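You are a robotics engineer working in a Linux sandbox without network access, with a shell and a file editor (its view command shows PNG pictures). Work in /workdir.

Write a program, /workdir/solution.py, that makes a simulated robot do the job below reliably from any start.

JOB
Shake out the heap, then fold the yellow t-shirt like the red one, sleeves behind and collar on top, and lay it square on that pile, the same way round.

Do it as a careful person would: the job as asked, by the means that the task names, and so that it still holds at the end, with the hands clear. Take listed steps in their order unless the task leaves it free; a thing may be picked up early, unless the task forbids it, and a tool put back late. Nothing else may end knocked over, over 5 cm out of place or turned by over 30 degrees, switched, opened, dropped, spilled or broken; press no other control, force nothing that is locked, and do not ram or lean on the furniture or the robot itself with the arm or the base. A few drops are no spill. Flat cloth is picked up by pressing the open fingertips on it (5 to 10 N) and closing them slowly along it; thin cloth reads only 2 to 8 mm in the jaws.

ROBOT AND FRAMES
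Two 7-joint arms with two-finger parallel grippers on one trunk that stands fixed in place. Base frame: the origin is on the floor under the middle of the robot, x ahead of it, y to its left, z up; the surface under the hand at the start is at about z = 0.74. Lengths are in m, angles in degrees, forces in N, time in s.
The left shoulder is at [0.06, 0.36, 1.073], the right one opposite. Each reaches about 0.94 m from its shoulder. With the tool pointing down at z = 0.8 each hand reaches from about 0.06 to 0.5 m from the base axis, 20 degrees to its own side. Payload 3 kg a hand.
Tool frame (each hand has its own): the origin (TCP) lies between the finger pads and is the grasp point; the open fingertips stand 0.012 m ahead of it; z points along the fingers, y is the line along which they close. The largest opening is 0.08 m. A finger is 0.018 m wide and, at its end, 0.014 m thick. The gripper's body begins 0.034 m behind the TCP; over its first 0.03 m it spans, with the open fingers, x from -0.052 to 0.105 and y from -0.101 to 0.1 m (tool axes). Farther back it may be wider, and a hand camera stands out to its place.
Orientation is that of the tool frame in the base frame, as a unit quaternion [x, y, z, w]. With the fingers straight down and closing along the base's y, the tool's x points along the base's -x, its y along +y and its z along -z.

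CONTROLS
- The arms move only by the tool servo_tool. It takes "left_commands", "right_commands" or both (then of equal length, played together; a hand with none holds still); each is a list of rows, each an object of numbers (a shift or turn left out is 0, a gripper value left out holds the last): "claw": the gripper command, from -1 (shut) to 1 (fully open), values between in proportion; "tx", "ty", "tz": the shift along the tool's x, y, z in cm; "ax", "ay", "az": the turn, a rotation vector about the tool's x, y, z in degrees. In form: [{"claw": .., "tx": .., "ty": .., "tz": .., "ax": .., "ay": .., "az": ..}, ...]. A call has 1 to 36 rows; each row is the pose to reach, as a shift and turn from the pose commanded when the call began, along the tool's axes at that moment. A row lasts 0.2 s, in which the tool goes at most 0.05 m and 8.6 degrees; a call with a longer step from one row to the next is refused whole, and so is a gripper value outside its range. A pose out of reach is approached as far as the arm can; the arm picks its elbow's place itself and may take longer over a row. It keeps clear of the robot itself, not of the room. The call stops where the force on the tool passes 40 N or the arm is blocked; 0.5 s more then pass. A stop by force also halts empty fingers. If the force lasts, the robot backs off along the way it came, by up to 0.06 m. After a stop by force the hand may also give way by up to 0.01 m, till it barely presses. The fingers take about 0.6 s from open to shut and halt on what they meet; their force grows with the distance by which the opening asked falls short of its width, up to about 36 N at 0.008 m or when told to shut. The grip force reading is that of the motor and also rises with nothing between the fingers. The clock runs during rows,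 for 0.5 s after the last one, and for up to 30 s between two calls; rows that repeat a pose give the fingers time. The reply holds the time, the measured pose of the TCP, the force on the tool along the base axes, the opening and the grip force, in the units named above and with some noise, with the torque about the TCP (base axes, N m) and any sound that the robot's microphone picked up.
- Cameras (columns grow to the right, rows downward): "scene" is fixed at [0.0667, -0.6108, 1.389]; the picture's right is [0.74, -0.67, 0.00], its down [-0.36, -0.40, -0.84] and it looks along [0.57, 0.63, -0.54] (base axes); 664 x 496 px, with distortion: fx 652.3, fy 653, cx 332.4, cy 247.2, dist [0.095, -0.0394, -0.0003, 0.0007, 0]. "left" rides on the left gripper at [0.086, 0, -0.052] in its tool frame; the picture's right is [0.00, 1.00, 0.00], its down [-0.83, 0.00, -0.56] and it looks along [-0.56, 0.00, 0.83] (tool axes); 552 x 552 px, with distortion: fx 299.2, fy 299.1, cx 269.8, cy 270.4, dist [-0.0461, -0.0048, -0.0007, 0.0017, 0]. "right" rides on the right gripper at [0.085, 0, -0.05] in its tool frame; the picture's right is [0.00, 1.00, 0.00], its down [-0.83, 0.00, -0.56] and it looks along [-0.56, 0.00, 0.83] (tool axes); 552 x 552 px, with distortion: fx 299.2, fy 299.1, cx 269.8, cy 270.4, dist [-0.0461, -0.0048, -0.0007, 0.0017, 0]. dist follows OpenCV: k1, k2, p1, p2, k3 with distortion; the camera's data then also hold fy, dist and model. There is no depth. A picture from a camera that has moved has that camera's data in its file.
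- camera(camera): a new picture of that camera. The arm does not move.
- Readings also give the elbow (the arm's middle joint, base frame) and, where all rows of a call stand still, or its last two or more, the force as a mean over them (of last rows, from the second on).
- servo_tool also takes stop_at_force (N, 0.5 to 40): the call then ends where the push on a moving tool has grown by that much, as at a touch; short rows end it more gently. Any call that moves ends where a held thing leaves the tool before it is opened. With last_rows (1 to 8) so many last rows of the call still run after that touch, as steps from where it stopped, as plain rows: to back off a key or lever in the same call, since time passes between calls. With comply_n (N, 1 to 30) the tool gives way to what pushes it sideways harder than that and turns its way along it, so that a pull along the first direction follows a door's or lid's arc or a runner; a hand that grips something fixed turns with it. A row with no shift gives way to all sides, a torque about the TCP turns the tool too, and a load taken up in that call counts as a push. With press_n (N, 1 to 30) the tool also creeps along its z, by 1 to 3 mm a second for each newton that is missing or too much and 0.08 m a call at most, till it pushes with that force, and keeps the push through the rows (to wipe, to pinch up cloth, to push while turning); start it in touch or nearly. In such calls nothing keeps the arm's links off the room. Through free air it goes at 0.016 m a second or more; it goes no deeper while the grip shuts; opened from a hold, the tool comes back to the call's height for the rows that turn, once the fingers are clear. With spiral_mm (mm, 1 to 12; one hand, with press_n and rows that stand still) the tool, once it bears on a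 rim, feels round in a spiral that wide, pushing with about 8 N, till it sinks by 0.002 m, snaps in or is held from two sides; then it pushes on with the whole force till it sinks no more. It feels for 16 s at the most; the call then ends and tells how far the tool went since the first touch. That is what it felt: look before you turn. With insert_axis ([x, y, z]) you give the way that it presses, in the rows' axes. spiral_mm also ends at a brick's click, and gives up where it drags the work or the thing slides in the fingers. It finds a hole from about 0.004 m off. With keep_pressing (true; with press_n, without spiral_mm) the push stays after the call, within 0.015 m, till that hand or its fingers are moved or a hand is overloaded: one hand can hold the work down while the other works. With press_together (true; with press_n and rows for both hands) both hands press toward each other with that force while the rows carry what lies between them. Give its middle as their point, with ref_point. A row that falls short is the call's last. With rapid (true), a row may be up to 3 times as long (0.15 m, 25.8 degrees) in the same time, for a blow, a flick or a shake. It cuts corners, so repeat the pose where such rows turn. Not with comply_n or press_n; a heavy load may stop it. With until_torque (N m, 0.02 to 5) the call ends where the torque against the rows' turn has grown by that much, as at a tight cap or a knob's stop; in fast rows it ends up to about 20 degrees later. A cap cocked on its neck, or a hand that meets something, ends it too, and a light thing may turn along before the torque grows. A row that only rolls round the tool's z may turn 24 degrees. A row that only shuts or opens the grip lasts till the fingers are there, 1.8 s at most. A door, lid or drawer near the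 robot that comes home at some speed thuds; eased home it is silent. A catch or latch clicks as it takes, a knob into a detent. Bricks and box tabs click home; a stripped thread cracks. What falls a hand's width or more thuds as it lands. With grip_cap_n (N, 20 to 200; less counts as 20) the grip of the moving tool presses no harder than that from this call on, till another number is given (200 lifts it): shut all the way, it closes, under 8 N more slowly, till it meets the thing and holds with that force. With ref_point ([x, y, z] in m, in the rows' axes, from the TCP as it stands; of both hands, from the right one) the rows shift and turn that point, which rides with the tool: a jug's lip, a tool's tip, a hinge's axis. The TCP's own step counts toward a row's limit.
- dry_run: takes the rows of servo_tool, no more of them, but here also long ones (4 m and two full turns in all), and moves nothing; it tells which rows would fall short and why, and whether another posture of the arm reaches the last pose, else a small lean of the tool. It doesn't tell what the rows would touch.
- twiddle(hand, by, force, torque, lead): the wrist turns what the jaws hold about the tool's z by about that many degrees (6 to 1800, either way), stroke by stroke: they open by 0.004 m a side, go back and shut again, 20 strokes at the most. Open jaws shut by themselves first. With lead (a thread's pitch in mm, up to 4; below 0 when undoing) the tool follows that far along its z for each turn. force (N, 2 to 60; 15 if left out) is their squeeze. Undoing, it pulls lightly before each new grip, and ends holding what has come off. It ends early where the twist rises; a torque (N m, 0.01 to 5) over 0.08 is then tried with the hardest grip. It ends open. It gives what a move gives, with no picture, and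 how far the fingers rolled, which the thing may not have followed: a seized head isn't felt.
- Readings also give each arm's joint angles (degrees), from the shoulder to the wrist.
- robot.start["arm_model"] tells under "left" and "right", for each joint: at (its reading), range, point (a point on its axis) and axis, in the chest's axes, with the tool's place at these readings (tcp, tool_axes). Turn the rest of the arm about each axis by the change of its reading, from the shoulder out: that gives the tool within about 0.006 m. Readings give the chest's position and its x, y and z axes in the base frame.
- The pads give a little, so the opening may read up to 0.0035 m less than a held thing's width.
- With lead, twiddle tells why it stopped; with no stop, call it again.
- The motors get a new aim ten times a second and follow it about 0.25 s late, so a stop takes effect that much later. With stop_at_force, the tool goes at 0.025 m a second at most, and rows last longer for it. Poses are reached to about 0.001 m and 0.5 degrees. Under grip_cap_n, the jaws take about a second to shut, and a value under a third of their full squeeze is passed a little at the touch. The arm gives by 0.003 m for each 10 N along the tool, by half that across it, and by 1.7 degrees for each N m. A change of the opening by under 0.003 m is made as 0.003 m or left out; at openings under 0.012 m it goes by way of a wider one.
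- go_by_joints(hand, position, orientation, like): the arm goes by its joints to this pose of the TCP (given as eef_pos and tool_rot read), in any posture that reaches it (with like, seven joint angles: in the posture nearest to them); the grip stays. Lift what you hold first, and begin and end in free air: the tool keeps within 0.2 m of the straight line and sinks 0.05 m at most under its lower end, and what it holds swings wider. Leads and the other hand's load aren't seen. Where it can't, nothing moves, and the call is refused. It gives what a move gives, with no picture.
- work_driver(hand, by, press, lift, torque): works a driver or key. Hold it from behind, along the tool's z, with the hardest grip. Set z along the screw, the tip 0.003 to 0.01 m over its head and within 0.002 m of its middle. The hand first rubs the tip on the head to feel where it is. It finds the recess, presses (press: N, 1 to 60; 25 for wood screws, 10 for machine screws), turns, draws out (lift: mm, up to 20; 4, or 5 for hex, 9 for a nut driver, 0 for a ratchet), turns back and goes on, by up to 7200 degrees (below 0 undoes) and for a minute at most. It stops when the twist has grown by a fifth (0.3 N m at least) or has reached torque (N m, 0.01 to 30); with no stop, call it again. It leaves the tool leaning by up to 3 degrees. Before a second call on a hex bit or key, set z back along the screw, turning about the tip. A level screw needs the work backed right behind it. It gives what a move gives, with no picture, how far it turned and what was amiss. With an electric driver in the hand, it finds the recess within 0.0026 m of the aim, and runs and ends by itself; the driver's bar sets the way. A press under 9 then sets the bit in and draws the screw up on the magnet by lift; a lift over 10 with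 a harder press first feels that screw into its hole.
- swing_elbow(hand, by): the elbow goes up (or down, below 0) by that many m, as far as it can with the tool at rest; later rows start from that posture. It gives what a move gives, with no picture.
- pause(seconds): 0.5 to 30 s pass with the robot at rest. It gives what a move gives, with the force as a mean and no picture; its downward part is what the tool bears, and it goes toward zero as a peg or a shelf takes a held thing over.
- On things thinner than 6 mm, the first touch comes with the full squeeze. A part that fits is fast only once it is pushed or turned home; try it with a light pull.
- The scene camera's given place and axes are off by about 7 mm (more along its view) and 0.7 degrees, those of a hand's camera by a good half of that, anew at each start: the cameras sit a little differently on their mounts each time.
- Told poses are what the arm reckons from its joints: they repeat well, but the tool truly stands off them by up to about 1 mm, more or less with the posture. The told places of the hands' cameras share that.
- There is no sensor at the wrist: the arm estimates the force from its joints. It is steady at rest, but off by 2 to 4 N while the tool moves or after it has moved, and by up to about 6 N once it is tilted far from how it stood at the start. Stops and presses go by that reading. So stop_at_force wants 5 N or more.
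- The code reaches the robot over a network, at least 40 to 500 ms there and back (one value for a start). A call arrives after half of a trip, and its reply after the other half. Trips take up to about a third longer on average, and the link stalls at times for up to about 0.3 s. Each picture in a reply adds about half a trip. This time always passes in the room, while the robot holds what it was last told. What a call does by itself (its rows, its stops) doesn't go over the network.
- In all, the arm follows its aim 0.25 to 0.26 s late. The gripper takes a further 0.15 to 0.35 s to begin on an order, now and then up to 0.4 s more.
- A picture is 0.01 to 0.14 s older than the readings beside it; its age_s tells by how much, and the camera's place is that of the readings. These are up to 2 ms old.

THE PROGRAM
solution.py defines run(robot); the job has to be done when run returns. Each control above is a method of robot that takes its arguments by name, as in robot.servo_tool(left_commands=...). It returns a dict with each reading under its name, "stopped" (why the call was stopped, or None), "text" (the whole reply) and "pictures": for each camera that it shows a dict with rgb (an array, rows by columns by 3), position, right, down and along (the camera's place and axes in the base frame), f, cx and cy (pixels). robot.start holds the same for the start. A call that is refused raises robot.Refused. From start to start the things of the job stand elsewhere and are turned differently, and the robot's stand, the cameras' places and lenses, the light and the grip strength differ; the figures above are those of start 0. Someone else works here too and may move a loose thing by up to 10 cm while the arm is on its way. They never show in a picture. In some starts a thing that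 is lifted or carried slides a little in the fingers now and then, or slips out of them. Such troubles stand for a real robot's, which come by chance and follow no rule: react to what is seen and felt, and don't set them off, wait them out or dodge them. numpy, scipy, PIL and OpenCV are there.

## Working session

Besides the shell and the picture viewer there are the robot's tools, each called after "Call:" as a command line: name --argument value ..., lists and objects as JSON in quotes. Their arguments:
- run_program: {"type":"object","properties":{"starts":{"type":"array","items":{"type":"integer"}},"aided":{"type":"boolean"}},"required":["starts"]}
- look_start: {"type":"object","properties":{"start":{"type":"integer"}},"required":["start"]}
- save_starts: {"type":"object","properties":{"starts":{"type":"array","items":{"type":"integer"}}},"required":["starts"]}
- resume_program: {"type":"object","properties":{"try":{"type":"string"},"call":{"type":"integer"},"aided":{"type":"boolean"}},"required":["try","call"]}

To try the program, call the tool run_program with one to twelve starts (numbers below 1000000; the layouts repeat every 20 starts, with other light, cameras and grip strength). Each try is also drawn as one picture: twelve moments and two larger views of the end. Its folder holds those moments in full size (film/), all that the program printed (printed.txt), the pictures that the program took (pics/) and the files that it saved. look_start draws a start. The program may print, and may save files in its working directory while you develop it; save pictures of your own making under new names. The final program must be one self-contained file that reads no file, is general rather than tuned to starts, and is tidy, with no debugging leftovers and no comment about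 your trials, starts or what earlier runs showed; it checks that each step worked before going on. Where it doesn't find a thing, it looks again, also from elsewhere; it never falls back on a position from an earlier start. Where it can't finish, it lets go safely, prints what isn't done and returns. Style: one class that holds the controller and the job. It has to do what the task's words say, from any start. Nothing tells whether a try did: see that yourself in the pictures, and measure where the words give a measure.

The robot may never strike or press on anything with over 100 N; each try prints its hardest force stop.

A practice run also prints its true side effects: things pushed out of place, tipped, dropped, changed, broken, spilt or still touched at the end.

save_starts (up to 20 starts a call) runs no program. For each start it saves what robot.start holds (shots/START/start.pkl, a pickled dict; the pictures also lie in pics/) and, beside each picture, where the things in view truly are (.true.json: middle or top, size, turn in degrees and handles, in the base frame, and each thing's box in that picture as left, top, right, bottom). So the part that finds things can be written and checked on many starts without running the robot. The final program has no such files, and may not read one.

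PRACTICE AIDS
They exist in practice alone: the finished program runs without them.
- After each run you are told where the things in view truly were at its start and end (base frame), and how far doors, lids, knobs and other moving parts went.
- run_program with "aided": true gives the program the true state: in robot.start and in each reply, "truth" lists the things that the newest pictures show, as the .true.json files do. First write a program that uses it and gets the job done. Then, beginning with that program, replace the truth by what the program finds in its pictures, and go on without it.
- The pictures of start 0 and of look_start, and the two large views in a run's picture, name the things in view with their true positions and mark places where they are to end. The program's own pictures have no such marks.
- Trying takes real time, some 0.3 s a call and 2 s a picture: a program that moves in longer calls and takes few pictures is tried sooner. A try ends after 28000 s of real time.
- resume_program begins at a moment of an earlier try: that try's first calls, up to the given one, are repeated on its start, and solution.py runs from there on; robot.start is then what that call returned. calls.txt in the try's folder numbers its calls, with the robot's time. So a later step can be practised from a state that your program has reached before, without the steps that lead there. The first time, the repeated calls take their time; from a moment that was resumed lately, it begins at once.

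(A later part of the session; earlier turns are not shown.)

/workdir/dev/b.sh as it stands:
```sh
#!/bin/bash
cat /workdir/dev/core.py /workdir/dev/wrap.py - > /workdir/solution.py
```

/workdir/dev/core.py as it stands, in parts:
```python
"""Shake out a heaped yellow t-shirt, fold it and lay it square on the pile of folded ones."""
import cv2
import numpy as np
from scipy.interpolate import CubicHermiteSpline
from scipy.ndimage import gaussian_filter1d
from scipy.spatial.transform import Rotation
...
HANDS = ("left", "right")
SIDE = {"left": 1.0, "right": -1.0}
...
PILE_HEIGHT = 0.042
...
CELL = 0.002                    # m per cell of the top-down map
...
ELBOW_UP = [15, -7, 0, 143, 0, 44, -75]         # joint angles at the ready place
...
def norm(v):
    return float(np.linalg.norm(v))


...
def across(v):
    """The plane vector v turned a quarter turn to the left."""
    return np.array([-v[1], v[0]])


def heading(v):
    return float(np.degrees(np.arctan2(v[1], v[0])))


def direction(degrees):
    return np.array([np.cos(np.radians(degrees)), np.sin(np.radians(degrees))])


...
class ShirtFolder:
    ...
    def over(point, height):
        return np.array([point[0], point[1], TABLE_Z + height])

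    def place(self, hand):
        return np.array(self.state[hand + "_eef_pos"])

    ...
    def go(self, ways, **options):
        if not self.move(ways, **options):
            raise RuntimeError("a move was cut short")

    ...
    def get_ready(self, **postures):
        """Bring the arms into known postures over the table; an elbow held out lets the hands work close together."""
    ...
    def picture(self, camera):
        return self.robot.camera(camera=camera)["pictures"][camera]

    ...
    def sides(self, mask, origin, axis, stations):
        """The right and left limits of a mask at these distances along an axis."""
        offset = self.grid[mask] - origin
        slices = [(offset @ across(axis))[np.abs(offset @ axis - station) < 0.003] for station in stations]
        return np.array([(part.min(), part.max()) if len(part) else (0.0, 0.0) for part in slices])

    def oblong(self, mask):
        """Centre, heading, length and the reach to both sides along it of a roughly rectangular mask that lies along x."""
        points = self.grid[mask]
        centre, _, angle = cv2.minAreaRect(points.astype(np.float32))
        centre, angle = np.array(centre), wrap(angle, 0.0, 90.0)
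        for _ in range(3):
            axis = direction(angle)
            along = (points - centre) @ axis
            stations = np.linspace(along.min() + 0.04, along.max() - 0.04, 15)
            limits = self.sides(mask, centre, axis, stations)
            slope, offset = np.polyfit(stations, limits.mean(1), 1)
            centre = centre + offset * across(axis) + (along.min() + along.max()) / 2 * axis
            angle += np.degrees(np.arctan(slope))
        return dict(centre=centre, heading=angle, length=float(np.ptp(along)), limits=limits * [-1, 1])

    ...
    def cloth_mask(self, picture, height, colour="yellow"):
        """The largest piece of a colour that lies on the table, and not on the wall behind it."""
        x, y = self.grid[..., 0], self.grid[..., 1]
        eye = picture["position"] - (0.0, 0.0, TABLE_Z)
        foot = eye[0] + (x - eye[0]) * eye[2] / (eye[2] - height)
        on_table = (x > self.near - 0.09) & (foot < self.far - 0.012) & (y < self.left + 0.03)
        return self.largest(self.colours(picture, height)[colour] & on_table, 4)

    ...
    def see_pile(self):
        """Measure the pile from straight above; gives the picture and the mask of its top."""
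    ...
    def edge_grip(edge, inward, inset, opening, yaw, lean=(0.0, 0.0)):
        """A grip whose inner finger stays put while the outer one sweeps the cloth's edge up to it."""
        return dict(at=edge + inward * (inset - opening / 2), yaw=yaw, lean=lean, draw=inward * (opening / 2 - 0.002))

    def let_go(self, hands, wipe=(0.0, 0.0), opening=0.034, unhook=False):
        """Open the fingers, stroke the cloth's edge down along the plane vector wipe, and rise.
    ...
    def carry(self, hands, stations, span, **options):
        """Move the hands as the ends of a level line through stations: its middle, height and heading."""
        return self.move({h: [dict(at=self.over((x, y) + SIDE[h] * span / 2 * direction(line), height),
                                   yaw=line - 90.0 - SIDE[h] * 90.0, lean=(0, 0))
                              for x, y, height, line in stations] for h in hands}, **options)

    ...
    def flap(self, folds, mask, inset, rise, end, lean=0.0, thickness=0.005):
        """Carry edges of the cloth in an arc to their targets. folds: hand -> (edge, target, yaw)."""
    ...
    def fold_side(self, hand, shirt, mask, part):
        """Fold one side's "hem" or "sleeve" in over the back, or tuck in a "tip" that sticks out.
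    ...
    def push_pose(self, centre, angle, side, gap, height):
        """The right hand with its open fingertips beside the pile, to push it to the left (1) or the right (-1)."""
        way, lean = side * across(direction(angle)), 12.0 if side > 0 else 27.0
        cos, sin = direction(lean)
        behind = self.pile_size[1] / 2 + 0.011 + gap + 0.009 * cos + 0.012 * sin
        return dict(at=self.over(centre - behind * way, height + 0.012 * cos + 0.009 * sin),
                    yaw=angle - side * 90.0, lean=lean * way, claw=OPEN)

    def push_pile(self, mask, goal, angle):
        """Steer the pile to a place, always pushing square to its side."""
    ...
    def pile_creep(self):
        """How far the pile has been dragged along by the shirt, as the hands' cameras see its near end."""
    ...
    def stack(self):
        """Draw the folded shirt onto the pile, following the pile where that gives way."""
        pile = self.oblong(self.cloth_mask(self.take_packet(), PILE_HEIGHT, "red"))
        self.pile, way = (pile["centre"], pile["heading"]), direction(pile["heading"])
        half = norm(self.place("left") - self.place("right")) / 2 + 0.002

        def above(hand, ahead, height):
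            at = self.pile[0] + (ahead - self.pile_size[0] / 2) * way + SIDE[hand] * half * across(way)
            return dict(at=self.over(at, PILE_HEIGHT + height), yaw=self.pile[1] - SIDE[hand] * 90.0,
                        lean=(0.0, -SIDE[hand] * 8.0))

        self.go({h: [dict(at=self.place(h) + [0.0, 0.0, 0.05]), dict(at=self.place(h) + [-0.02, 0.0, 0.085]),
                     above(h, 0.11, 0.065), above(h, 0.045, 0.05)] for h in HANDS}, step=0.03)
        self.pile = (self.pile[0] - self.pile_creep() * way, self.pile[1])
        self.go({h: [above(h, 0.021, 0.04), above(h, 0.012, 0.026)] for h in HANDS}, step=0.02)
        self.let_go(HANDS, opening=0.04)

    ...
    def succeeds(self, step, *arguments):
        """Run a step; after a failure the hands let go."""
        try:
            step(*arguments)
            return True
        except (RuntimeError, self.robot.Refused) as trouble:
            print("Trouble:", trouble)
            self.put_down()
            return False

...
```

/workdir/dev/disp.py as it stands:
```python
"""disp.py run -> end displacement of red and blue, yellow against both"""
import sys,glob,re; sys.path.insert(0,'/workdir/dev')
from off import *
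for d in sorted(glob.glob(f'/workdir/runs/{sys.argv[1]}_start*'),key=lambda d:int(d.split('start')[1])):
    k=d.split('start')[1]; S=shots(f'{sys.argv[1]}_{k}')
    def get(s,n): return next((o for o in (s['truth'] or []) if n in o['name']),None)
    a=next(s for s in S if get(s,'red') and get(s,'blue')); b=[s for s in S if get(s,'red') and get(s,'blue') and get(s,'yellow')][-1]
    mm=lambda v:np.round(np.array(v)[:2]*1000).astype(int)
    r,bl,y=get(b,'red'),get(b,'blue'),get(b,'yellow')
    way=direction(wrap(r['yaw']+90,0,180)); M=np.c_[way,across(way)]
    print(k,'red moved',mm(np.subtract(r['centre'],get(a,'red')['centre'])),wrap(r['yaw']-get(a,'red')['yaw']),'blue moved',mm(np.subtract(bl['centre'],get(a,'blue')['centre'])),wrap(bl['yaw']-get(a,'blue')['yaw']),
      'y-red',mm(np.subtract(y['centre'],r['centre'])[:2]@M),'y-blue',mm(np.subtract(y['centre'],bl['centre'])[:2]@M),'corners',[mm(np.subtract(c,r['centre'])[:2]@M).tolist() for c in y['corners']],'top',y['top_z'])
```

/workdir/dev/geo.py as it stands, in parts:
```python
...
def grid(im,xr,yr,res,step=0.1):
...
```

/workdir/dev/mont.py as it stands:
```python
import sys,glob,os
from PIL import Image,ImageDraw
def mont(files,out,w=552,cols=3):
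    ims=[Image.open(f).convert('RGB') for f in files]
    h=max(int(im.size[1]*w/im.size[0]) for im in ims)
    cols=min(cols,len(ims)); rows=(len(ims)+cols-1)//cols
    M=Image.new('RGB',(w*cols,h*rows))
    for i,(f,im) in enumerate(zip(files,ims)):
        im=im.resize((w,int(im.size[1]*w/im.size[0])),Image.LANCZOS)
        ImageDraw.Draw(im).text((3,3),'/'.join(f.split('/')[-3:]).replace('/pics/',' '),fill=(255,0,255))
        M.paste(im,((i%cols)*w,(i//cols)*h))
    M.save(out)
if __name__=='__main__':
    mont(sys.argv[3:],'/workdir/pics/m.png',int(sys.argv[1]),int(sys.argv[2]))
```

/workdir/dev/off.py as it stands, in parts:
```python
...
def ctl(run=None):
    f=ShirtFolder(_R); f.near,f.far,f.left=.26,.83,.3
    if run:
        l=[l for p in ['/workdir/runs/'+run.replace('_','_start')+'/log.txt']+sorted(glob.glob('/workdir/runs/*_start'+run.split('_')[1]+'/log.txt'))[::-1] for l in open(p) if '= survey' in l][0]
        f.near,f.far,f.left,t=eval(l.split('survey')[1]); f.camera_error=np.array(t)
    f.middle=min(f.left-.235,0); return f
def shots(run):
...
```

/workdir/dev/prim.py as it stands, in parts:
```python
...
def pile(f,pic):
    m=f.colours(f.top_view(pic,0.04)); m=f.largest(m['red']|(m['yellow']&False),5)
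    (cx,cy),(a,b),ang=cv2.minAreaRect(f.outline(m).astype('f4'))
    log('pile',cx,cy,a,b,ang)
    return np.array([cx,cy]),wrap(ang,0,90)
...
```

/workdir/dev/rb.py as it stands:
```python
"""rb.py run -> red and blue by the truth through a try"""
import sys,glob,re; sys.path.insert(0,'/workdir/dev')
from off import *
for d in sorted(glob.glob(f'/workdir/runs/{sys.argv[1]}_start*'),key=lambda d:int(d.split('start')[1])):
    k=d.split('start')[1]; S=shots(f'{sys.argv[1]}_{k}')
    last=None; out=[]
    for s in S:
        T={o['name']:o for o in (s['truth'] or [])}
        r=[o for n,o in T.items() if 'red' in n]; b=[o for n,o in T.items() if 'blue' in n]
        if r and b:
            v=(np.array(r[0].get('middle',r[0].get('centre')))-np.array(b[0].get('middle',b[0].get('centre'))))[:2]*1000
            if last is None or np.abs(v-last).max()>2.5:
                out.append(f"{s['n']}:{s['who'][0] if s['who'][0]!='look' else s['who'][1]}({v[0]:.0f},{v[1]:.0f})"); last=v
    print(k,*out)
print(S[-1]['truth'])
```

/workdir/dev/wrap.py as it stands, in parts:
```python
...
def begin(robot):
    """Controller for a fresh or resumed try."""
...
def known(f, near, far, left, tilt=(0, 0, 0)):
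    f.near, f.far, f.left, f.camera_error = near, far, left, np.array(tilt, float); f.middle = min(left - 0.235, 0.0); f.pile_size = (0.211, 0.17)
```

```bash
cd /workdir; cat dev/off.py; ls runs/037_start108/film | head -20
```

```text
"""Offline helpers: a controller without a robot and the pictures of a run."""
import sys,glob,pickle,numpy as np
from PIL import Image
sys.path.insert(0,'/workdir/dev')
from core import *
class _R: start=pickle.load(open('/workdir/shots/0/start.pkl','rb'))
def ctl(run=None):
    f=ShirtFolder(_R); f.near,f.far,f.left=.26,.83,.3
    if run:
        l=[l for p in ['/workdir/runs/'+run.replace('_','_start')+'/log.txt']+sorted(glob.glob('/workdir/runs/*_start'+run.split('_')[1]+'/log.txt'))[::-1] for l in open(p) if '= survey' in l][0]
        f.near,f.far,f.left,t=eval(l.split('survey')[1]); f.camera_error=np.array(t)
    f.middle=min(f.left-.235,0); return f
def shots(run):
    tilt=ctl(run).camera_error if run>='023' else 0; run='/workdir/runs/'+run.replace('_','_start')
    S=pickle.load(open(run+'/shots.pkl','rb')); F=[p for p in sorted(glob.glob(run+'/pics/*.png')) if '/000_' not in p]
    for s,p in zip(S,F):
        s['file']=p; s['pic']={k:(np.array(v) if isinstance(v,list) else v) for k,v in s['pic'].items()}; s['pic']['rgb']=np.array(Image.open(p).convert('RGB'))
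        if 'look' in s['who'] and 'survey' not in s['who']: s['pic']['position']=s['pic']['position']-tilt*np.r_[[s['pic']['position'][2]-.74]*2,1]
        s['shirt']=next((o for o in s['truth'] or [] if 'yellow' in o['name']),None)
    return S
00_0s.png
01_19s.png
02_46s.png
03_67s.png
04_85s.png
05_105s.png
06_135s.png
07_160s.png
08_191s.png
09_228s.png
10_286s.png
11_325s.png
```

```bash
cd /workdir
cat > dev/t_stack.py <<'E'
def run(robot):
    px, f = begin(robot); known(f, 0.264,0.839,0.214,[-0.004,-0.005,-0.008]); f.pile_size=(0.210,0.170)
    f.pile=(np.array([0.376,-0.052]), PH); way=direction(PH)
    half = norm(f.place("left") - f.place("right")) / 2 + 0.002
    def above(hand, ahead, height):
        at = f.pile[0] + (ahead - f.pile_size[0] / 2) * way + SIDE[hand] * half * across(way)
        return dict(at=f.over(at, PILE_HEIGHT + height), yaw=f.pile[1] - SIDE[hand] * 90.0, lean=(0.0, -SIDE[hand] * 8.0))
    def show():
        f.picture('scene'); print([(o['name'][7:11], o['centre']) for o in px.truth if 'folded' in o['name']])
    f.go({h: [dict(at=f.place(h) + [0.0, 0.0, 0.05])]+[above(h,*p) for p in PATH[0]] for h in HANDS}, step=0.03); show()
    for part in PATH[1:]:
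        f.go({h: [above(h,*p) for p in part] for h in HANDS}, step=0.03); show()
    c=f.pile_creep(); print('creep',c)
    f.pile = (f.pile[0] - c * way, f.pile[1])
    f.go({h: [above(h, 0.021, 0.04), above(h, 0.012, 0.026)] for h in HANDS}, step=0.02)
    f.let_go(HANDS, opening=0.04)
    f.succeeds(f.check_stack,0.0); print(px.truth[:3])
E
python - <<'E'
import sys; sys.path.insert(0,'/workdir/dev')
from off import *
f=ctl('037_108'); s=[s for s in shots('037_108') if s['n']==126][0]
print(f.oblong(f.cloth_mask(s['pic'],PILE_HEIGHT,'red'))['heading'])
E
```

```text
10.00546172131379
```

```bash
cd /workdir; (echo "PH=10.0; PATH=[[(0.27,0.10),(0.22,0.17)],[(0.16,0.17)],[(0.11,0.12),(0.045,0.05)]]"; cat dev/t_stack.py) | dev/b.sh
```

```text
(no output)
```

Call:
resume_program --try "037_start108" --call 132 --aided true

```text
start 108: the program ran to its end; ended at 299 s after 14 calls; force stops 0; side effects: tee pile was pushed out of place; picture: runs/038_start108/film.png
truly, at the start (base frame, m): yellow t-shirt middle [0.474, -0.199, 0.772], its own corners (two of the hem, then the upper outer ends) [[0.553, -0.194, 0.741], [0.481, -0.204, 0.741], [0.425, -0.101, 0.741], [0.529, -0.276, 0.741]], the middle of its top edge [0.39, -0.177, 0.745], 20% lying open; folded red t-shirt middle [0.414, -0.604, 0.771], turned -79.0 degrees; folded blue t-shirt middle [0.425, -0.592, 0.75], turned -82.0 degrees; green washing tub middle [0.722, -0.561, 0.782], turned -89.0 degrees
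truly, at the end (base frame, m): yellow t-shirt middle [0.37, -0.054, 0.795], its own corners (two of the hem, then the upper outer ends) [[0.443, -0.015, 0.79], [0.437, -0.066, 0.788], [0.418, -0.086, 0.801], [0.409, -0.057, 0.788]], the middle of its top edge [0.48, -0.025, 0.783], 29% lying open; folded red t-shirt middle [0.374, -0.052, 0.771], turned -81.0 degrees; folded blue t-shirt middle [0.384, -0.043, 0.75], turned -81.0 degrees
[('red ', [0.374, -0.052, 0.771]), ('blue', [0.384, -0.043, 0.75])]
[('red ', [0.374, -0.052, 0.771]), ('blue', [0.384, -0.043, 0.75])]
[('red ', [0.374, -0.052, 0.771]), ('blue', [0.384, -0.043, 0.75])]
creep -0.00156858650641193
[{'name': 'yellow t-shirt', 'centre': [0.37, -0.054, 0.795], 'corners': [[0.259, 0.027, 0.791], [0.294, -0.165, 0.792], [0.487, -0.133, 0.802], [0.449, 0.067, 0.798]], 'top_z': 0.821, 'own_corners': [[0.443, -0.015, 0.79], [0.437, -0.066, 0.788], [0.418, -0.086, 0.801], [0.409, -0.057, 0.788]], 'lies_open': 0.29, 'neck': [0.48, -0.025, 0.783]}, {'name': 'folded red t-shirt', 'centre': [0.374, -0.052, 0.771], 'size': [0.189, 0.229, 0.021], 'yaw': -81.0, 'tilt': 0, 'foot_top_z': [0.761, 0.782]}, {'name': 'folded blue t-shirt', 'centre': [0.384, -0.043, 0.75], 'size': [0.189, 0.229, 0.021], 'yaw': -81.0, 'tilt': 0, 'foot_top_z': [0.738, 0.762]}]
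```

```bash
cd /workdir; ls runs/038_start108/pics/*.png; python dev/mont.py 500 3 $(ls runs/038_start108/pics/*.png | tail -6); cat runs/038_start108/log.txt | cut -c1-200
```

```text
runs/038_start108/pics/167_scene.png
runs/038_start108/pics/169_scene.png
runs/038_start108/pics/171_scene.png
runs/038_start108/pics/172_left.png
runs/038_start108/pics/173_right.png
runs/038_start108/pics/179_right.png
1  t=281.5 r=26 L[0.479,0.037,0.949] F[0.6,-0.7,-0.3] g8.4 j22,9 R[0.501,-0.102,0.949] F[0.5,0.6,0.0] g7.6 j-57,-50 
2 CAM 1 scene show 0.11 top 0.957 [[0.497, -0.006, 0.766], [0.499, -0.053, 0.776], [0.506, -0.068, 0.801], [0.484, -0.042, 0.805]] [0.531, -0.015, 0.742]
3  t=283.3 r=41 L[0.419,0.027,0.952] F[-0.1,0.3,-1.0] g8.4 j25,11 R[0.443,-0.112,0.952] F[0.6,0.0,-0.1] g7.6 j-67,-50 
4 CAM 2 scene show 0.13 top 0.959 [[0.486, -0.011, 0.787], [0.483, -0.058, 0.79], [0.477, -0.075, 0.813], [0.456, -0.049, 0.811]] [0.5, -0.02, 0.748]
5  t=286.1 r=70 L[0.304,0.006,0.832] F[1.5,0.2,-0.8] g8.4 j33,7 R[0.329,-0.131,0.832] F[0.1,0.5,0.8] g7.6 j-59,-72 
6 CAM 3 scene show 0.27 top 0.84 [[0.467, -0.012, 0.791], [0.459, -0.06, 0.789], [0.442, -0.082, 0.802], [0.431, -0.053, 0.788]] [0.497, -0.021, 0.763]
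7 CAM 4 left pile_creep 0.27 top 0.84 [[0.467, -0.012, 0.791], [0.459, -0.06, 0.789], [0.442, -0.082, 0.802], [0.431, -0.053, 0.788]] [0.497, -0.021, 0.763]
8 CAM 5 right pile_creep 0.27 top 0.84 [[0.467, -0.012, 0.791], [0.459, -0.06, 0.789], [0.442, -0.082, 0.802], [0.431, -0.053, 0.788]] [0.497, -0.021, 0.763]
  = pile_creep  -0.002
9  t=289.3 r=112 L[0.274,0.001,0.809] F[0.2,0.4,0.8] g8.4 j39,3 R[0.298,-0.137,0.808] F[0.6,1.4,1.5] g7.8 j-61,-89 
10 let_go t=291.2 r=131 L[0.274,0.002,0.838] F[-0.7,1.4,0.0] g40.3 j35,8 R[0.298,-0.137,0.815] F[-0.1,0.4,0.9] g39.8 j-62,-87  right hand out of reach, approached as far as the arm can: row 6 (row 6: 
11 back_off/let_go t=293.3 r=148 L[0.355,0.017,0.935] F[0.3,0.1,-0.6] g40.3 j28,14 
12 back_off/let_go t=295.4 r=156 R[0.378,-0.153,0.911] F[-0.4,-0.1,0.6] g39.8 j-75,-66 
13 look/check_stack t=298.9 r=160 L[0.377,0.42,1.1] F[-0.6,0.3,1.0] g80.1 j-3,-5 R[0.378,-0.051,1.1] F[-1.1,0.8,0.2] g79.8 j-68,-16 
14 CAM 6 right look/check_stack 0.29 top 0.821 [[0.443, -0.015, 0.79], [0.437, -0.066, 0.788], [0.418, -0.086, 0.801], [0.409, -0.057, 0.788]] [0.48, -0.025, 0.783]
  = check_shape  {centre=[0.378,-0.05] heading=12.223 length=0.219 limits=97,95,94,94,96,96,98,99|94,96,93,96,96,97,96,100}
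  = neckline  0.152
  = check_stack  None
```

View /workdir/pics/m.png

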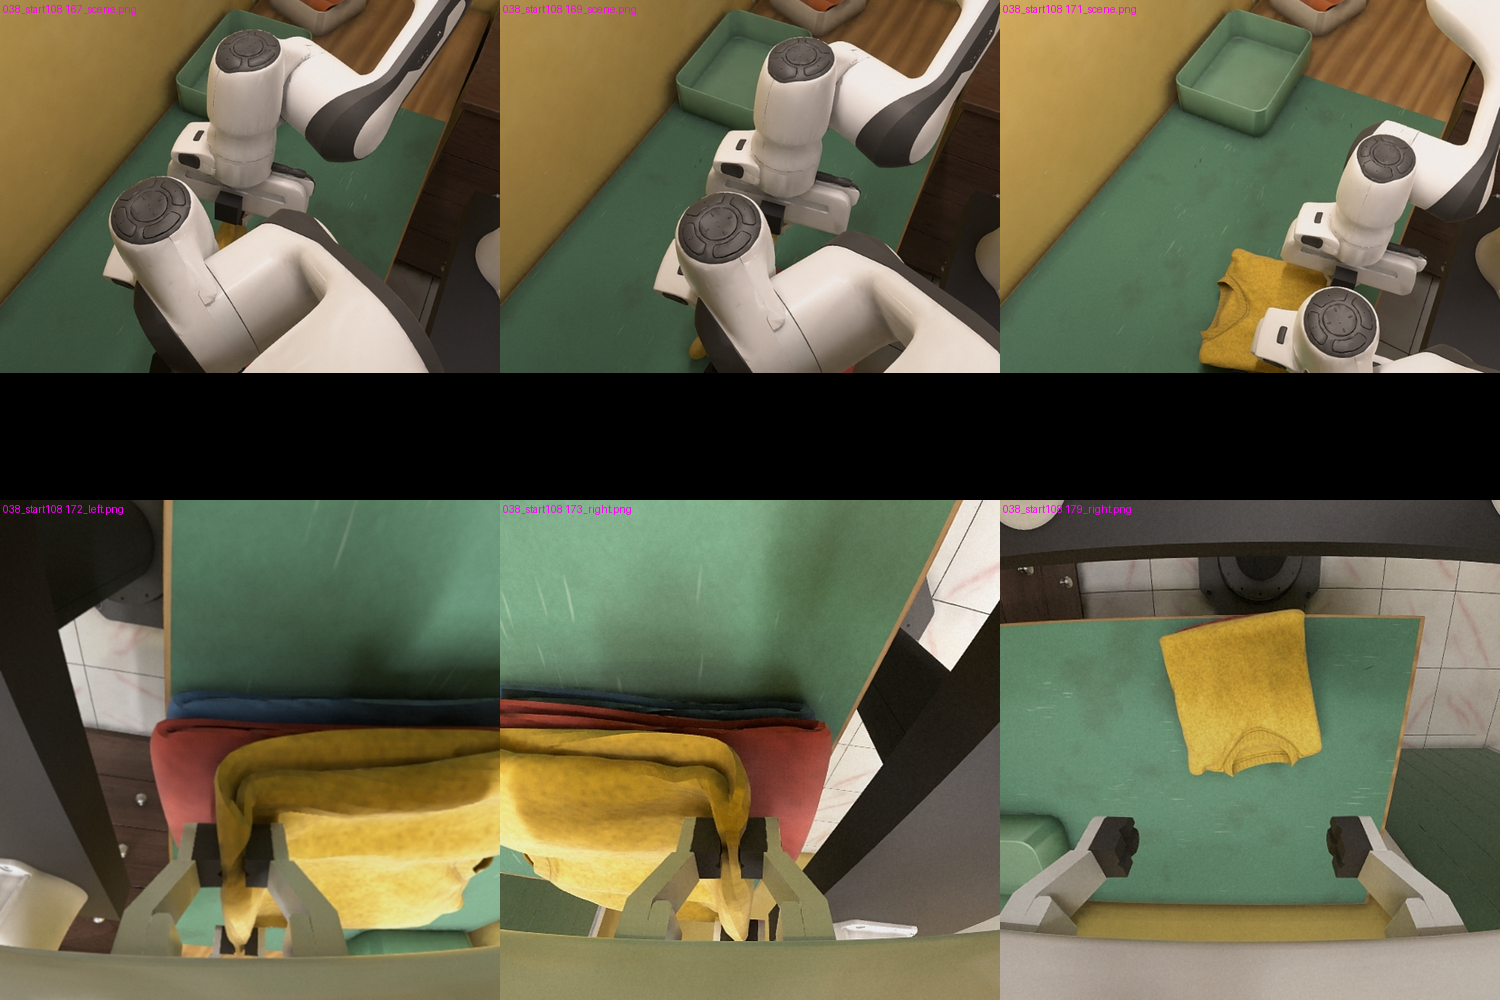

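```bash
cd /workdir; (echo "PH=10.0; PATH=[[(0.27,0.075),(0.21,0.115),(0.13,0.115),(0.045,0.05)]]"; cat dev/t_stack.py) | dev/b.sh
```

```text
(no output)
```

Call:
resume_program --try "037_start108" --call 132 --aided true

```text
start 108: the program ran to its end; ended at 296 s after 10 calls; force stops 0; side effects: tee pile was pushed out of place; picture: runs/039_start108/film.png
truly, at the start (base frame, m): yellow t-shirt middle [0.474, -0.199, 0.772], its own corners (two of the hem, then the upper outer ends) [[0.553, -0.194, 0.741], [0.481, -0.204, 0.741], [0.425, -0.101, 0.741], [0.529, -0.276, 0.741]], the middle of its top edge [0.39, -0.177, 0.745], 20% lying open; folded red t-shirt middle [0.414, -0.604, 0.771], turned -79.0 degrees; folded blue t-shirt middle [0.425, -0.592, 0.75], turned -82.0 degrees; green washing tub middle [0.722, -0.561, 0.782], turned -89.0 degrees
truly, at the end (base frame, m): yellow t-shirt middle [0.37, -0.053, 0.795], its own corners (two of the hem, then the upper outer ends) [[0.441, -0.022, 0.789], [0.435, -0.06, 0.79], [0.412, -0.083, 0.798], [0.395, -0.059, 0.787]], the middle of its top edge [0.481, -0.024, 0.783], 28% lying open; folded red t-shirt middle [0.374, -0.052, 0.771], turned -81.0 degrees; folded blue t-shirt middle [0.384, -0.043, 0.75], turned -81.0 degrees
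[('red ', [0.374, -0.052, 0.771]), ('blue', [0.384, -0.043, 0.75])]
creep -0.0031141879078981985
[{'name': 'yellow t-shirt', 'centre': [0.37, -0.053, 0.795], 'corners': [[0.26, 0.028, 0.79], [0.295, -0.165, 0.791], [0.487, -0.123, 0.803], [0.455, 0.06, 0.799]], 'top_z': 0.821, 'own_corners': [[0.441, -0.022, 0.789], [0.435, -0.06, 0.79], [0.412, -0.083, 0.798], [0.395, -0.059, 0.787]], 'lies_open': 0.28, 'neck': [0.481, -0.024, 0.783]}, {'name': 'folded red t-shirt', 'centre': [0.374, -0.052, 0.771], 'size': [0.189, 0.229, 0.021], 'yaw': -81.0, 'tilt': 0, 'foot_top_z': [0.761, 0.782]}, {'name': 'folded blue t-shirt', 'centre': [0.384, -0.043, 0.75], 'size': [0.189, 0.229, 0.021], 'yaw': -81.0, 'tilt': 0, 'foot_top_z': [0.738, 0.762]}]
```

```bash
cd /workdir; cat runs/039_start108/log.txt | cut -c1-200; grep check_shape runs/037_start108/log.txt
```

```text
1  t=282.9 r=41 L[0.306,0.005,0.83] F[-0.1,-0.5,0.1] g8.4 j34,7 R[0.329,-0.132,0.829] F[0.0,0.4,1.0] g7.6 j-58,-74 
2 CAM 1 scene show 0.26 top 0.838 [[0.464, -0.019, 0.789], [0.459, -0.057, 0.79], [0.435, -0.08, 0.798], [0.417, -0.056, 0.787]] [0.498, -0.022, 0.77]
3 CAM 2 left pile_creep 0.26 top 0.838 [[0.464, -0.019, 0.789], [0.458, -0.057, 0.79], [0.435, -0.08, 0.798], [0.417, -0.056, 0.787]] [0.498, -0.022, 0.77]
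4 CAM 3 right pile_creep 0.26 top 0.838 [[0.464, -0.019, 0.789], [0.458, -0.057, 0.79], [0.435, -0.08, 0.798], [0.417, -0.056, 0.787]] [0.498, -0.022, 0.77]
  = pile_creep  -0.003
5  t=286.2 r=84 L[0.275,0.002,0.808] F[1.2,-0.4,1.1] g8.4 j39,4 R[0.3,-0.136,0.808] F[0.0,-0.1,1.9] g7.8 j-63,-91 
6 let_go t=288.2 r=111 L[0.276,0.002,0.838] F[-1.8,0.2,-0.2] g40.3 j35,8 R[0.3,-0.137,0.815] F[0.4,0.6,0.8] g39.8 j-64,-91  right hand out of reach, approached as far as the arm can: row 6 (row 6: the
7 back_off/let_go t=290.3 r=135 L[0.356,0.018,0.934] F[-1.5,0.1,-0.3] g40.3 j28,14 
8 back_off/let_go t=292.4 r=147 R[0.38,-0.153,0.911] F[-1.1,0.0,-0.2] g39.8 j-74,-71 
9 look/check_stack t=295.8 r=152 L[0.38,0.42,1.1] F[0.2,0.7,-1.1] g80.1 j-2,-5 R[0.38,-0.053,1.099] F[-0.7,0.3,0.8] g79.8 j-63,-20 
10 CAM 4 right look/check_stack 0.28 top 0.821 [[0.441, -0.022, 0.789], [0.435, -0.06, 0.79], [0.412, -0.083, 0.798], [0.395, -0.059, 0.787]] [0.481, -0.024, 0.783]
  = check_shape  {centre=[0.38,-0.048] heading=13.589 length=0.219 limits=98,95,93,92,92,92,92,92|95,96,95,91,91,93,91,94}
  = neckline  0.142
  = check_stack  None
  = check_shape  {centre=[0.514,-0.018] heading=3.609 length=0.439 limits=90,93,91,92,91,90,85,85|92,92,91,92,92,88,86,83}
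  = check_shape  {centre=[0.65,-0.01] heading=7.103 length=0.226 limits=98,95,92,92,89,89,86,85|96,95,93,92,91,89,86,84}
  = check_shape  {centre=[0.351,-0.056] heading=11.824 length=0.215 limits=97,94,94,91,92,92,92,92|95,95,94,92,92,92,92,92}
  = check_shape  {centre=[0.425,-0.6] heading=11.884 length=0.216 limits=98,94,94,92,92,92,92,92|96,96,94,92,92,93,92,93}
```

```bash
cd /workdir; grep -H -E "out of reach|back_off|REFUSED" runs/03[679]*/log.txt | cut -c1-420
```

```text
runs/039_start108/log.txt:6 let_go t=288.2 r=111 L[0.276,0.002,0.838] F[-1.8,0.2,-0.2] g40.3 j35,8 R[0.3,-0.137,0.815] F[0.4,0.6,0.8] g39.8 j-64,-91  right hand out of reach, approached as far as the arm can: row 6 (row 6: the arm would meet the robot's body; short by 0.023 m and 2.0 degrees)
runs/039_start108/log.txt:7 back_off/let_go t=290.3 r=135 L[0.356,0.018,0.934] F[-1.5,0.1,-0.3] g40.3 j28,14 
runs/039_start108/log.txt:8 back_off/let_go t=292.4 r=147 R[0.38,-0.153,0.911] F[-1.1,0.0,-0.2] g39.8 j-74,-71 
```

```bash
cd /workdir; cp dev/core.py dev/core5b.py
python - <<'E'
p='/workdir/dev/core.py'; s=open(p).read()
old='''        self.go({h: [dict(at=self.place(h) + [0.0, 0.0, 0.05]), dict(at=self.place(h) + [-0.02, 0.0, 0.085]),
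                     above(h, 0.11, 0.065), above(h, 0.045, 0.05)] for h in HANDS}, step=0.03)
        self.pile = (self.pile[0] - self.pile_creep() * way, self.pile[1])
        self.go({h: [above(h, 0.021, 0.04), above(h, 0.012, 0.026)] for h in HANDS}, step=0.02)
'''
new='''        self.go({h: [dict(at=self.place(h) + [0.0, 0.0, 0.05]), dict(at=self.place(h) + [-0.03, 0.0, 0.095]),
                     above(h, 0.21, 0.115), above(h, 0.13, 0.115), above(h, 0.045, 0.05)] for h in HANDS}, step=0.03)
        self.pile = (self.pile[0] - self.pile_creep() * way, self.pile[1])
        self.go({h: [above(h, 0.022, 0.04), above(h, 0.013, 0.026)] for h in HANDS}, step=0.02)
'''
assert old in s; open(p,'w').write(s.replace(old,new))
E
cat > dev/t_push.py <<'E'
LIMIT=5000
def run(robot):
    px, f = begin(robot); known(f, 0.264,0.839,0.214,[-0.004,-0.005,-0.008]); f.pile_size=(0.210,0.170)
    f.let_go(HANDS, opening=0.04); f.pile=(np.array([0.376,-0.052]), 10.0); f.get_ready(right=ELBOW_UP)
    pp, mv = f.push_pose, f.move
    f.has_moved=lambda *a: False
    for rep in range(3):
      for lift, step in VARIANTS:
        f.push_pose=lambda c,a,s,g,h: pp(c,a,s,g,h+(lift[s<0] if h<.01 else 0))
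        stops=[]
        def move(ways, **k):
            if k.get('step')==0.016:
                k['step']=step; ok=mv(ways,**k); stops.append(None if ok else f.place('right').round(3).tolist()); return ok
            return mv(ways,**k)
        f.move=move; miss=[]
        for goal,angle in (((0.43,-0.57),15.0),((0.355+0.012*rep,0.0),0.0)):
            f.get_ready(right=ELBOW_UP); pic,mask=f.see_pile(); f.push_pile(mask,np.array(goal),angle); f.see_pile()
            miss.append(((f.pile[0]-goal).round(3).tolist(), round(f.pile[1]-angle)))
        print(lift,step,stops,miss)
E
(echo "VARIANTS=[((0,0),0.016),((0,0),0.0105),((0.002,0.001),0.016),((0.002,0.001),0.0105)]"; cat dev/t_push.py) | dev/b.sh
```

```text
(no output)
```

Call:
resume_program --try "037_start108" --call 132 --aided true

```text
start 108: the program crashed; ended at 295 s after 7 calls; force stops 0; side effects: tee pile was pushed out of place; picture: runs/040_start108/film.png
truly, at the start (base frame, m): yellow t-shirt middle [0.474, -0.199, 0.772], its own corners (two of the hem, then the upper outer ends) [[0.553, -0.194, 0.741], [0.481, -0.204, 0.741], [0.425, -0.101, 0.741], [0.529, -0.276, 0.741]], the middle of its top edge [0.39, -0.177, 0.745], 20% lying open; folded red t-shirt middle [0.414, -0.604, 0.771], turned -79.0 degrees; folded blue t-shirt middle [0.425, -0.592, 0.75], turned -82.0 degrees; green washing tub middle [0.722, -0.561, 0.782], turned -89.0 degrees
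truly, at the end (base frame, m): yellow t-shirt middle [0.657, -0.012, 0.754], its own corners (two of the hem, then the upper outer ends) [[0.727, 0.009, 0.746], [0.714, -0.028, 0.746], [0.691, -0.045, 0.757], [0.674, -0.022, 0.745]], the middle of its top edge [0.771, 0.004, 0.742], 27% lying open; folded red t-shirt middle [0.374, -0.052, 0.771], turned -81.0 degrees; folded blue t-shirt middle [0.384, -0.043, 0.75], turned -81.0 degrees
Traceback (most recent call last):
  File "solution.py", line 952, in run
    f.get_ready(right=ELBOW_UP); pic,mask=f.see_pile(); f.push_pile(mask,np.array(goal),angle); f.see_pile()
                                                        ~~~~~~~~~~~^^^^^^^^^^^^^^^^^^^^^^^^^^^
  File "solution.py", line 726, in push_pile
    if self.move({"right": [self.push_pose(*poses[0], side, gap, 0.002) for gap in (0.025, 0.008)]}, step=0.018, settle=0):
                            ~~~~~~~~~~~~~~^^^^^^^^^^^^^^^^^^^^^^^^^^^^^
  File "solution.py", line 944, in <lambda>
    f.push_pose=lambda c,a,s,g,h: pp(c,a,s,g,h+(lift[s<0] if h<.01 else 0))
                                                ~~~~^^^^^
TypeError: tuple indices must be integers or slices, not numpy.bool
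```

```bash
cd /workdir; sed -i 's/lift\[s<0\]/lift[int(s<0)]/' dev/t_push.py; (echo "VARIANTS=[((0,0),0.016),((0,0),0.0105),((0.002,0.001),0.016),((0.002,0.001),0.0105)]"; cat dev/t_push.py) | dev/b.sh
```

```text
(no output)
```

Call:
resume_program --try "037_start108" --call 132 --aided true

```text
start 108: the program ran to its end; ended at 906 s after 254 calls; force stops 0; side effects: tee pile was pushed out of place; picture: runs/041_start108/film.png
truly, at the start (base frame, m): yellow t-shirt middle [0.474, -0.199, 0.772], its own corners (two of the hem, then the upper outer ends) [[0.553, -0.194, 0.741], [0.481, -0.204, 0.741], [0.425, -0.101, 0.741], [0.529, -0.276, 0.741]], the middle of its top edge [0.39, -0.177, 0.745], 20% lying open; folded red t-shirt middle [0.414, -0.604, 0.771], turned -79.0 degrees; folded blue t-shirt middle [0.425, -0.592, 0.75], turned -82.0 degrees; green washing tub middle [0.722, -0.561, 0.782], turned -89.0 degrees
truly, at the end (base frame, m): yellow t-shirt middle [0.657, -0.012, 0.754], its own corners (two of the hem, then the upper outer ends) [[0.727, 0.009, 0.746], [0.714, -0.028, 0.746], [0.691, -0.045, 0.757], [0.674, -0.022, 0.745]], the middle of its top edge [0.771, 0.004, 0.742], 27% lying open; folded red t-shirt middle [0.381, -0.006, 0.771], turned -89.0 degrees; folded blue t-shirt middle [0.386, -0.003, 0.75], turned -89.0 degrees
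(0, 0) 0.016 [None, None] [([0.0, 0.007], -2), ([-0.002, -0.007], 3)]
(0, 0) 0.0105 [None, None] [([0.004, 0.007], -1), ([-0.007, -0.006], 3)]
(0.002, 0.001) 0.016 [None, None] [([0.006, 0.008], -1), ([0.001, -0.006], 3)]
(0.002, 0.001) 0.0105 [None, None] [([0.002, 0.007], -1), ([-0.002, -0.006], 3)]
(0, 0) 0.016 [None, None] [([0.002, 0.007], -1), ([-0.004, -0.006], 2)]
(0, 0) 0.0105 [None, None] [([0.004, 0.006], -1), ([-0.004, -0.006], 3)]
(0.002, 0.001) 0.016 [None, None] [([-0.003, 0.007], -2), ([-0.004, -0.006], 2)]
(0.002, 0.001) 0.0105 [None, None] [([0.002, 0.007], -1), ([-0.002, -0.007], 2)]
(0, 0) 0.016 [None, None] [([0.004, 0.008], -1), ([-0.002, -0.007], 3)]
(0, 0) 0.0105 [None, None] [([0.002, 0.007], -1), ([-0.002, -0.006], 3)]
(0.002, 0.001) 0.016 [None, None] [([-0.001, 0.006], 0), ([-0.001, -0.007], 3)]
(0.002, 0.001) 0.0105 [None, None] [([-0.003, 0.005], -1), ([-0.0, -0.006], 3)]
```

```bash
cd /workdir; python - <<'E'
p='/workdir/dev/core.py'; s=open(p).read()
def rep(a,b):
    global s
    assert s.count(a)==1,a
    s=s.replace(a,b)
rep('''        if self.move({"right": [self.push_pose(*poses[0], side, gap, 0.002) for gap in (0.025, 0.008)]}, step=0.018, settle=0):
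            self.move({"right": [self.push_pose(*pose, side, 0.0, 0.002) for pose in poses[1:]]}, step=0.016)
''','''        approach = [self.push_pose(*poses[0], side, gap, 0.003) for gap in (0.025, 0.008)]
        if self.move({"right": approach}, step=0.018, settle=0):
            self.move({"right": [self.push_pose(*pose, side, 0.0, 0.003) for pose in poses[1:]]}, step=0.0105)
''')
rep('''        """Centre, heading, length and the reach to both sides along it of a roughly rectangular mask that lies along x."""
        points = self.grid[mask]
''','''        """Centre, heading, length and reach to both sides of a roughly rectangular mask that lies along x."""
        points = self.grid[mask]
        if len(points) * CELL ** 2 < 0.005:
            raise RuntimeError("a folded shirt is not where it was seen last")
''')
rep('except (RuntimeError, self.robot.Refused) as trouble:','except (RuntimeError, ValueError, self.robot.Refused) as trouble:')
open(p,'w').write(s)
E
awk 'length>120{print FNR": "length": "$0}' dev/core.py; python -m pyflakes dev/core.py 2>&1 | head; python -m pycodestyle --max-line-length=120 dev/core.py 2>&1 | head -3
```

```text
444: 126:         self.move({h: [dict(at=self.over(grip["at"], thickness + 0.0125))] for h, grip in grips.items()}, step=0.01, settle=0)
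519: 124:             grips = {h: self.edge_grip(points[h] - 0.0156 * inward, inward, 0.026, opening, grips[h]["yaw"]) for h in hands}
525: 123:         ok = self.carry(hands, np.linspace([*start, 0.12, line], [x, y, 0.43, 90.0], 4), span - 0.005, step=0.08, settle=0)
528: 123:         ok = ok and self.carry(hands, [(x, y, z, 90.0) for z in (0.51, 0.40, 0.51, 0.40, 0.45)], span, step=0.14, settle=0)
531: 129:             stations = [(self.near + ahead, y, z, 90.0) for ahead, z in ((0.40, 0.43), (0.39, 0.37), (0.12, 0.07), (0.06, 0.03))]
562: 124:         """Give each hand one of two corners, so that from right to left they lie about along line; None if out of reach."""
563: 122:         spots = sorted((corner["at"] + inset * corner["inward"] for corner in pair), key=lambda at: -at @ direction(line))
607: 124:                 hem = [max(corners, key=lambda corner: 0.03 * corner["sharp"] - norm(corner["at"] - at)) for at in released]
665: 124:             self.flap({hand: (neck + station * axis + width * out, neck + target, heading(axis))}, mask, inset, 0.85, 0.012)
675: 124:             if not any(sum(self.fold_side(hand, shirt, mask, part) for hand in HANDS) for part in ("hem", "sleeve", "tip")):
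679: 124:         """Measure the folded shirt, and make sure that it has the pile's width, one of these lengths and straight sides."""
python3.13: No module named pyflakes
python3.13: No module named pycodestyle
```

```bash
cd /workdir; python - <<'E'
p='/workdir/dev/core.py'; s=open(p).read()
def rep(a,b):
    global s
    assert s.count(a)==1,a
    s=s.replace(a,b)
rep('''        self.move({h: [dict(at=self.over(grip["at"], thickness + 0.0125))] for h, grip in grips.items()}, step=0.01, settle=0)
''','''        touch = {h: [dict(at=self.over(grip["at"], thickness + 0.0125))] for h, grip in grips.items()}
        self.move(touch, step=0.01, settle=0)
''')
rep('''            grips = {h: self.edge_grip(points[h] - 0.0156 * inward, inward, 0.026, opening, grips[h]["yaw"]) for h in hands}
''','''            grips = {h: self.edge_grip(points[h] - 0.0156 * inward, inward, 0.026, opening, grips[h]["yaw"])
                     for h in hands}
''')
rep('''        ok = self.carry(hands, np.linspace([*start, 0.12, line], [x, y, 0.43, 90.0], 4), span - 0.005, step=0.08, settle=0)
''','''        lift = np.linspace([*start, 0.12, line], [x, y, 0.43, 90.0], 4)
        ok = self.carry(hands, lift, span - 0.005, step=0.08, settle=0)
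''')
rep('''        ok = ok and self.carry(hands, [(x, y, z, 90.0) for z in (0.51, 0.40, 0.51, 0.40, 0.45)], span, step=0.14, settle=0)
''','''        shake = [(x, y, z, 90.0) for z in (0.51, 0.40, 0.51, 0.40, 0.45)]
        ok = ok and self.carry(hands, shake, span, step=0.14, settle=0)
''')
rep('''            stations = [(self.near + ahead, y, z, 90.0) for ahead, z in ((0.40, 0.43), (0.39, 0.37), (0.12, 0.07), (0.06, 0.03))]
''','''            stations = [(self.near + ahead, y, z, 90.0)
                        for ahead, z in ((0.40, 0.43), (0.39, 0.37), (0.12, 0.07), (0.06, 0.03))]
''')
rep('''        """Give each hand one of two corners, so that from right to left they lie about along line; None if out of reach."""
        spots = sorted((corner["at"] + inset * corner["inward"] for corner in pair), key=lambda at: -at @ direction(line))
''','''        """Give each hand one of two corners, the left one that farther along line if it can; None if out of reach."""
        spots = [corner["at"] + inset * corner["inward"] for corner in pair]
        spots.sort(key=lambda at: -at @ direction(line))
''')
rep('''                hem = [max(corners, key=lambda corner: 0.03 * corner["sharp"] - norm(corner["at"] - at)) for at in released]
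''','''                hem = [max(corners, key=lambda corner: 0.03 * corner["sharp"] - norm(corner["at"] - at))
                       for at in released]
''')
rep('''            self.flap({hand: (neck + station * axis + width * out, neck + target, heading(axis))}, mask, inset, 0.85, 0.012)
''','''            edge = neck + station * axis + width * out
            self.flap({hand: (edge, neck + target, heading(axis))}, mask, inset, 0.85, 0.012)
''')
rep('''            if not any(sum(self.fold_side(hand, shirt, mask, part) for hand in HANDS) for part in ("hem", "sleeve", "tip")):
                return
''','''            for part in ("hem", "sleeve", "tip"):
                folded = [self.fold_side(hand, shirt, mask, part) for hand in HANDS]
                if any(folded):
                    break
            else:
                return
''')
rep('''"""Measure the folded shirt, and make sure that it has the pile's width, one of these lengths and straight sides."""''',
    '''"""Measure the folded shirt; make sure that it has the pile's width, such a length and straight sides."""''')
rep('''        """Draw the folded shirt onto the pile, following the pile where that gives way."""''',
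    '''        """Lift the folded shirt by its fold and draw it onto the pile, following the pile where that gives way."""''')
rep('''"""Shake out a heaped yellow t-shirt, fold it and lay it square on the pile of folded ones."""''',
'''"""Shake out a heaped yellow t-shirt, fold it and lay it square on the pile of folded ones.

The shirt is spread on its front, its sides are folded in over the back and its collar end is carried over the hem.
It takes both hands to lay it on the pile, so the pile is slid within their reach and afterwards back to its place.
"""''')
open(p,'w').write(s)
E
awk 'length>120{print FNR": "length": "$0}' dev/core.py; python - <<'E'
import ast,re
s=open('/workdir/dev/core.py').read(); t=ast.parse(s)
names=[n.name for n in ast.walk(t) if isinstance(n,ast.FunctionDef)]+[x.id for n in t.body if isinstance(n,ast.Assign) for tg in n.targets for x in ast.walk(tg) if isinstance(x,ast.Name)]
print([n for n in names if len(re.findall(r'\b'+n+r'\b',s))<2])
for fn in [n for n in ast.walk(t) if isinstance(n,ast.FunctionDef)]:
    st={x.id for x in ast.walk(fn) if isinstance(x,ast.Name) and isinstance(x.ctx,ast.Store)}|{a.arg for a in fn.args.args}
    ld={x.id for x in ast.walk(fn) if isinstance(x,ast.Name) and isinstance(x.ctx,ast.Load)}
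    if st-ld-{'_','self'}: print(fn.name,st-ld)
E
dev/b.sh </dev/null; timeout 500 python dev/mock2.py 0.313 0.25 -0.5 2>&1 | tail -8; wc dev/core.py
```

```text
['run', '__init__']
Trouble: the shirt lies badly on the pile
Trouble: the shirt lies badly on the pile
Trouble: the shirt lies badly on the pile
Trouble: the shirt lies badly on the pile
Not done: the yellow t-shirt does not lie neatly folded on the pile.
Trouble: the shirt lies badly on the pile
Not done: the pile may not stand where it stood.
stage 30 time 634.7000000000058 least clearance 0.0398825045560256
  890  5972 49904 dev/core.py
```

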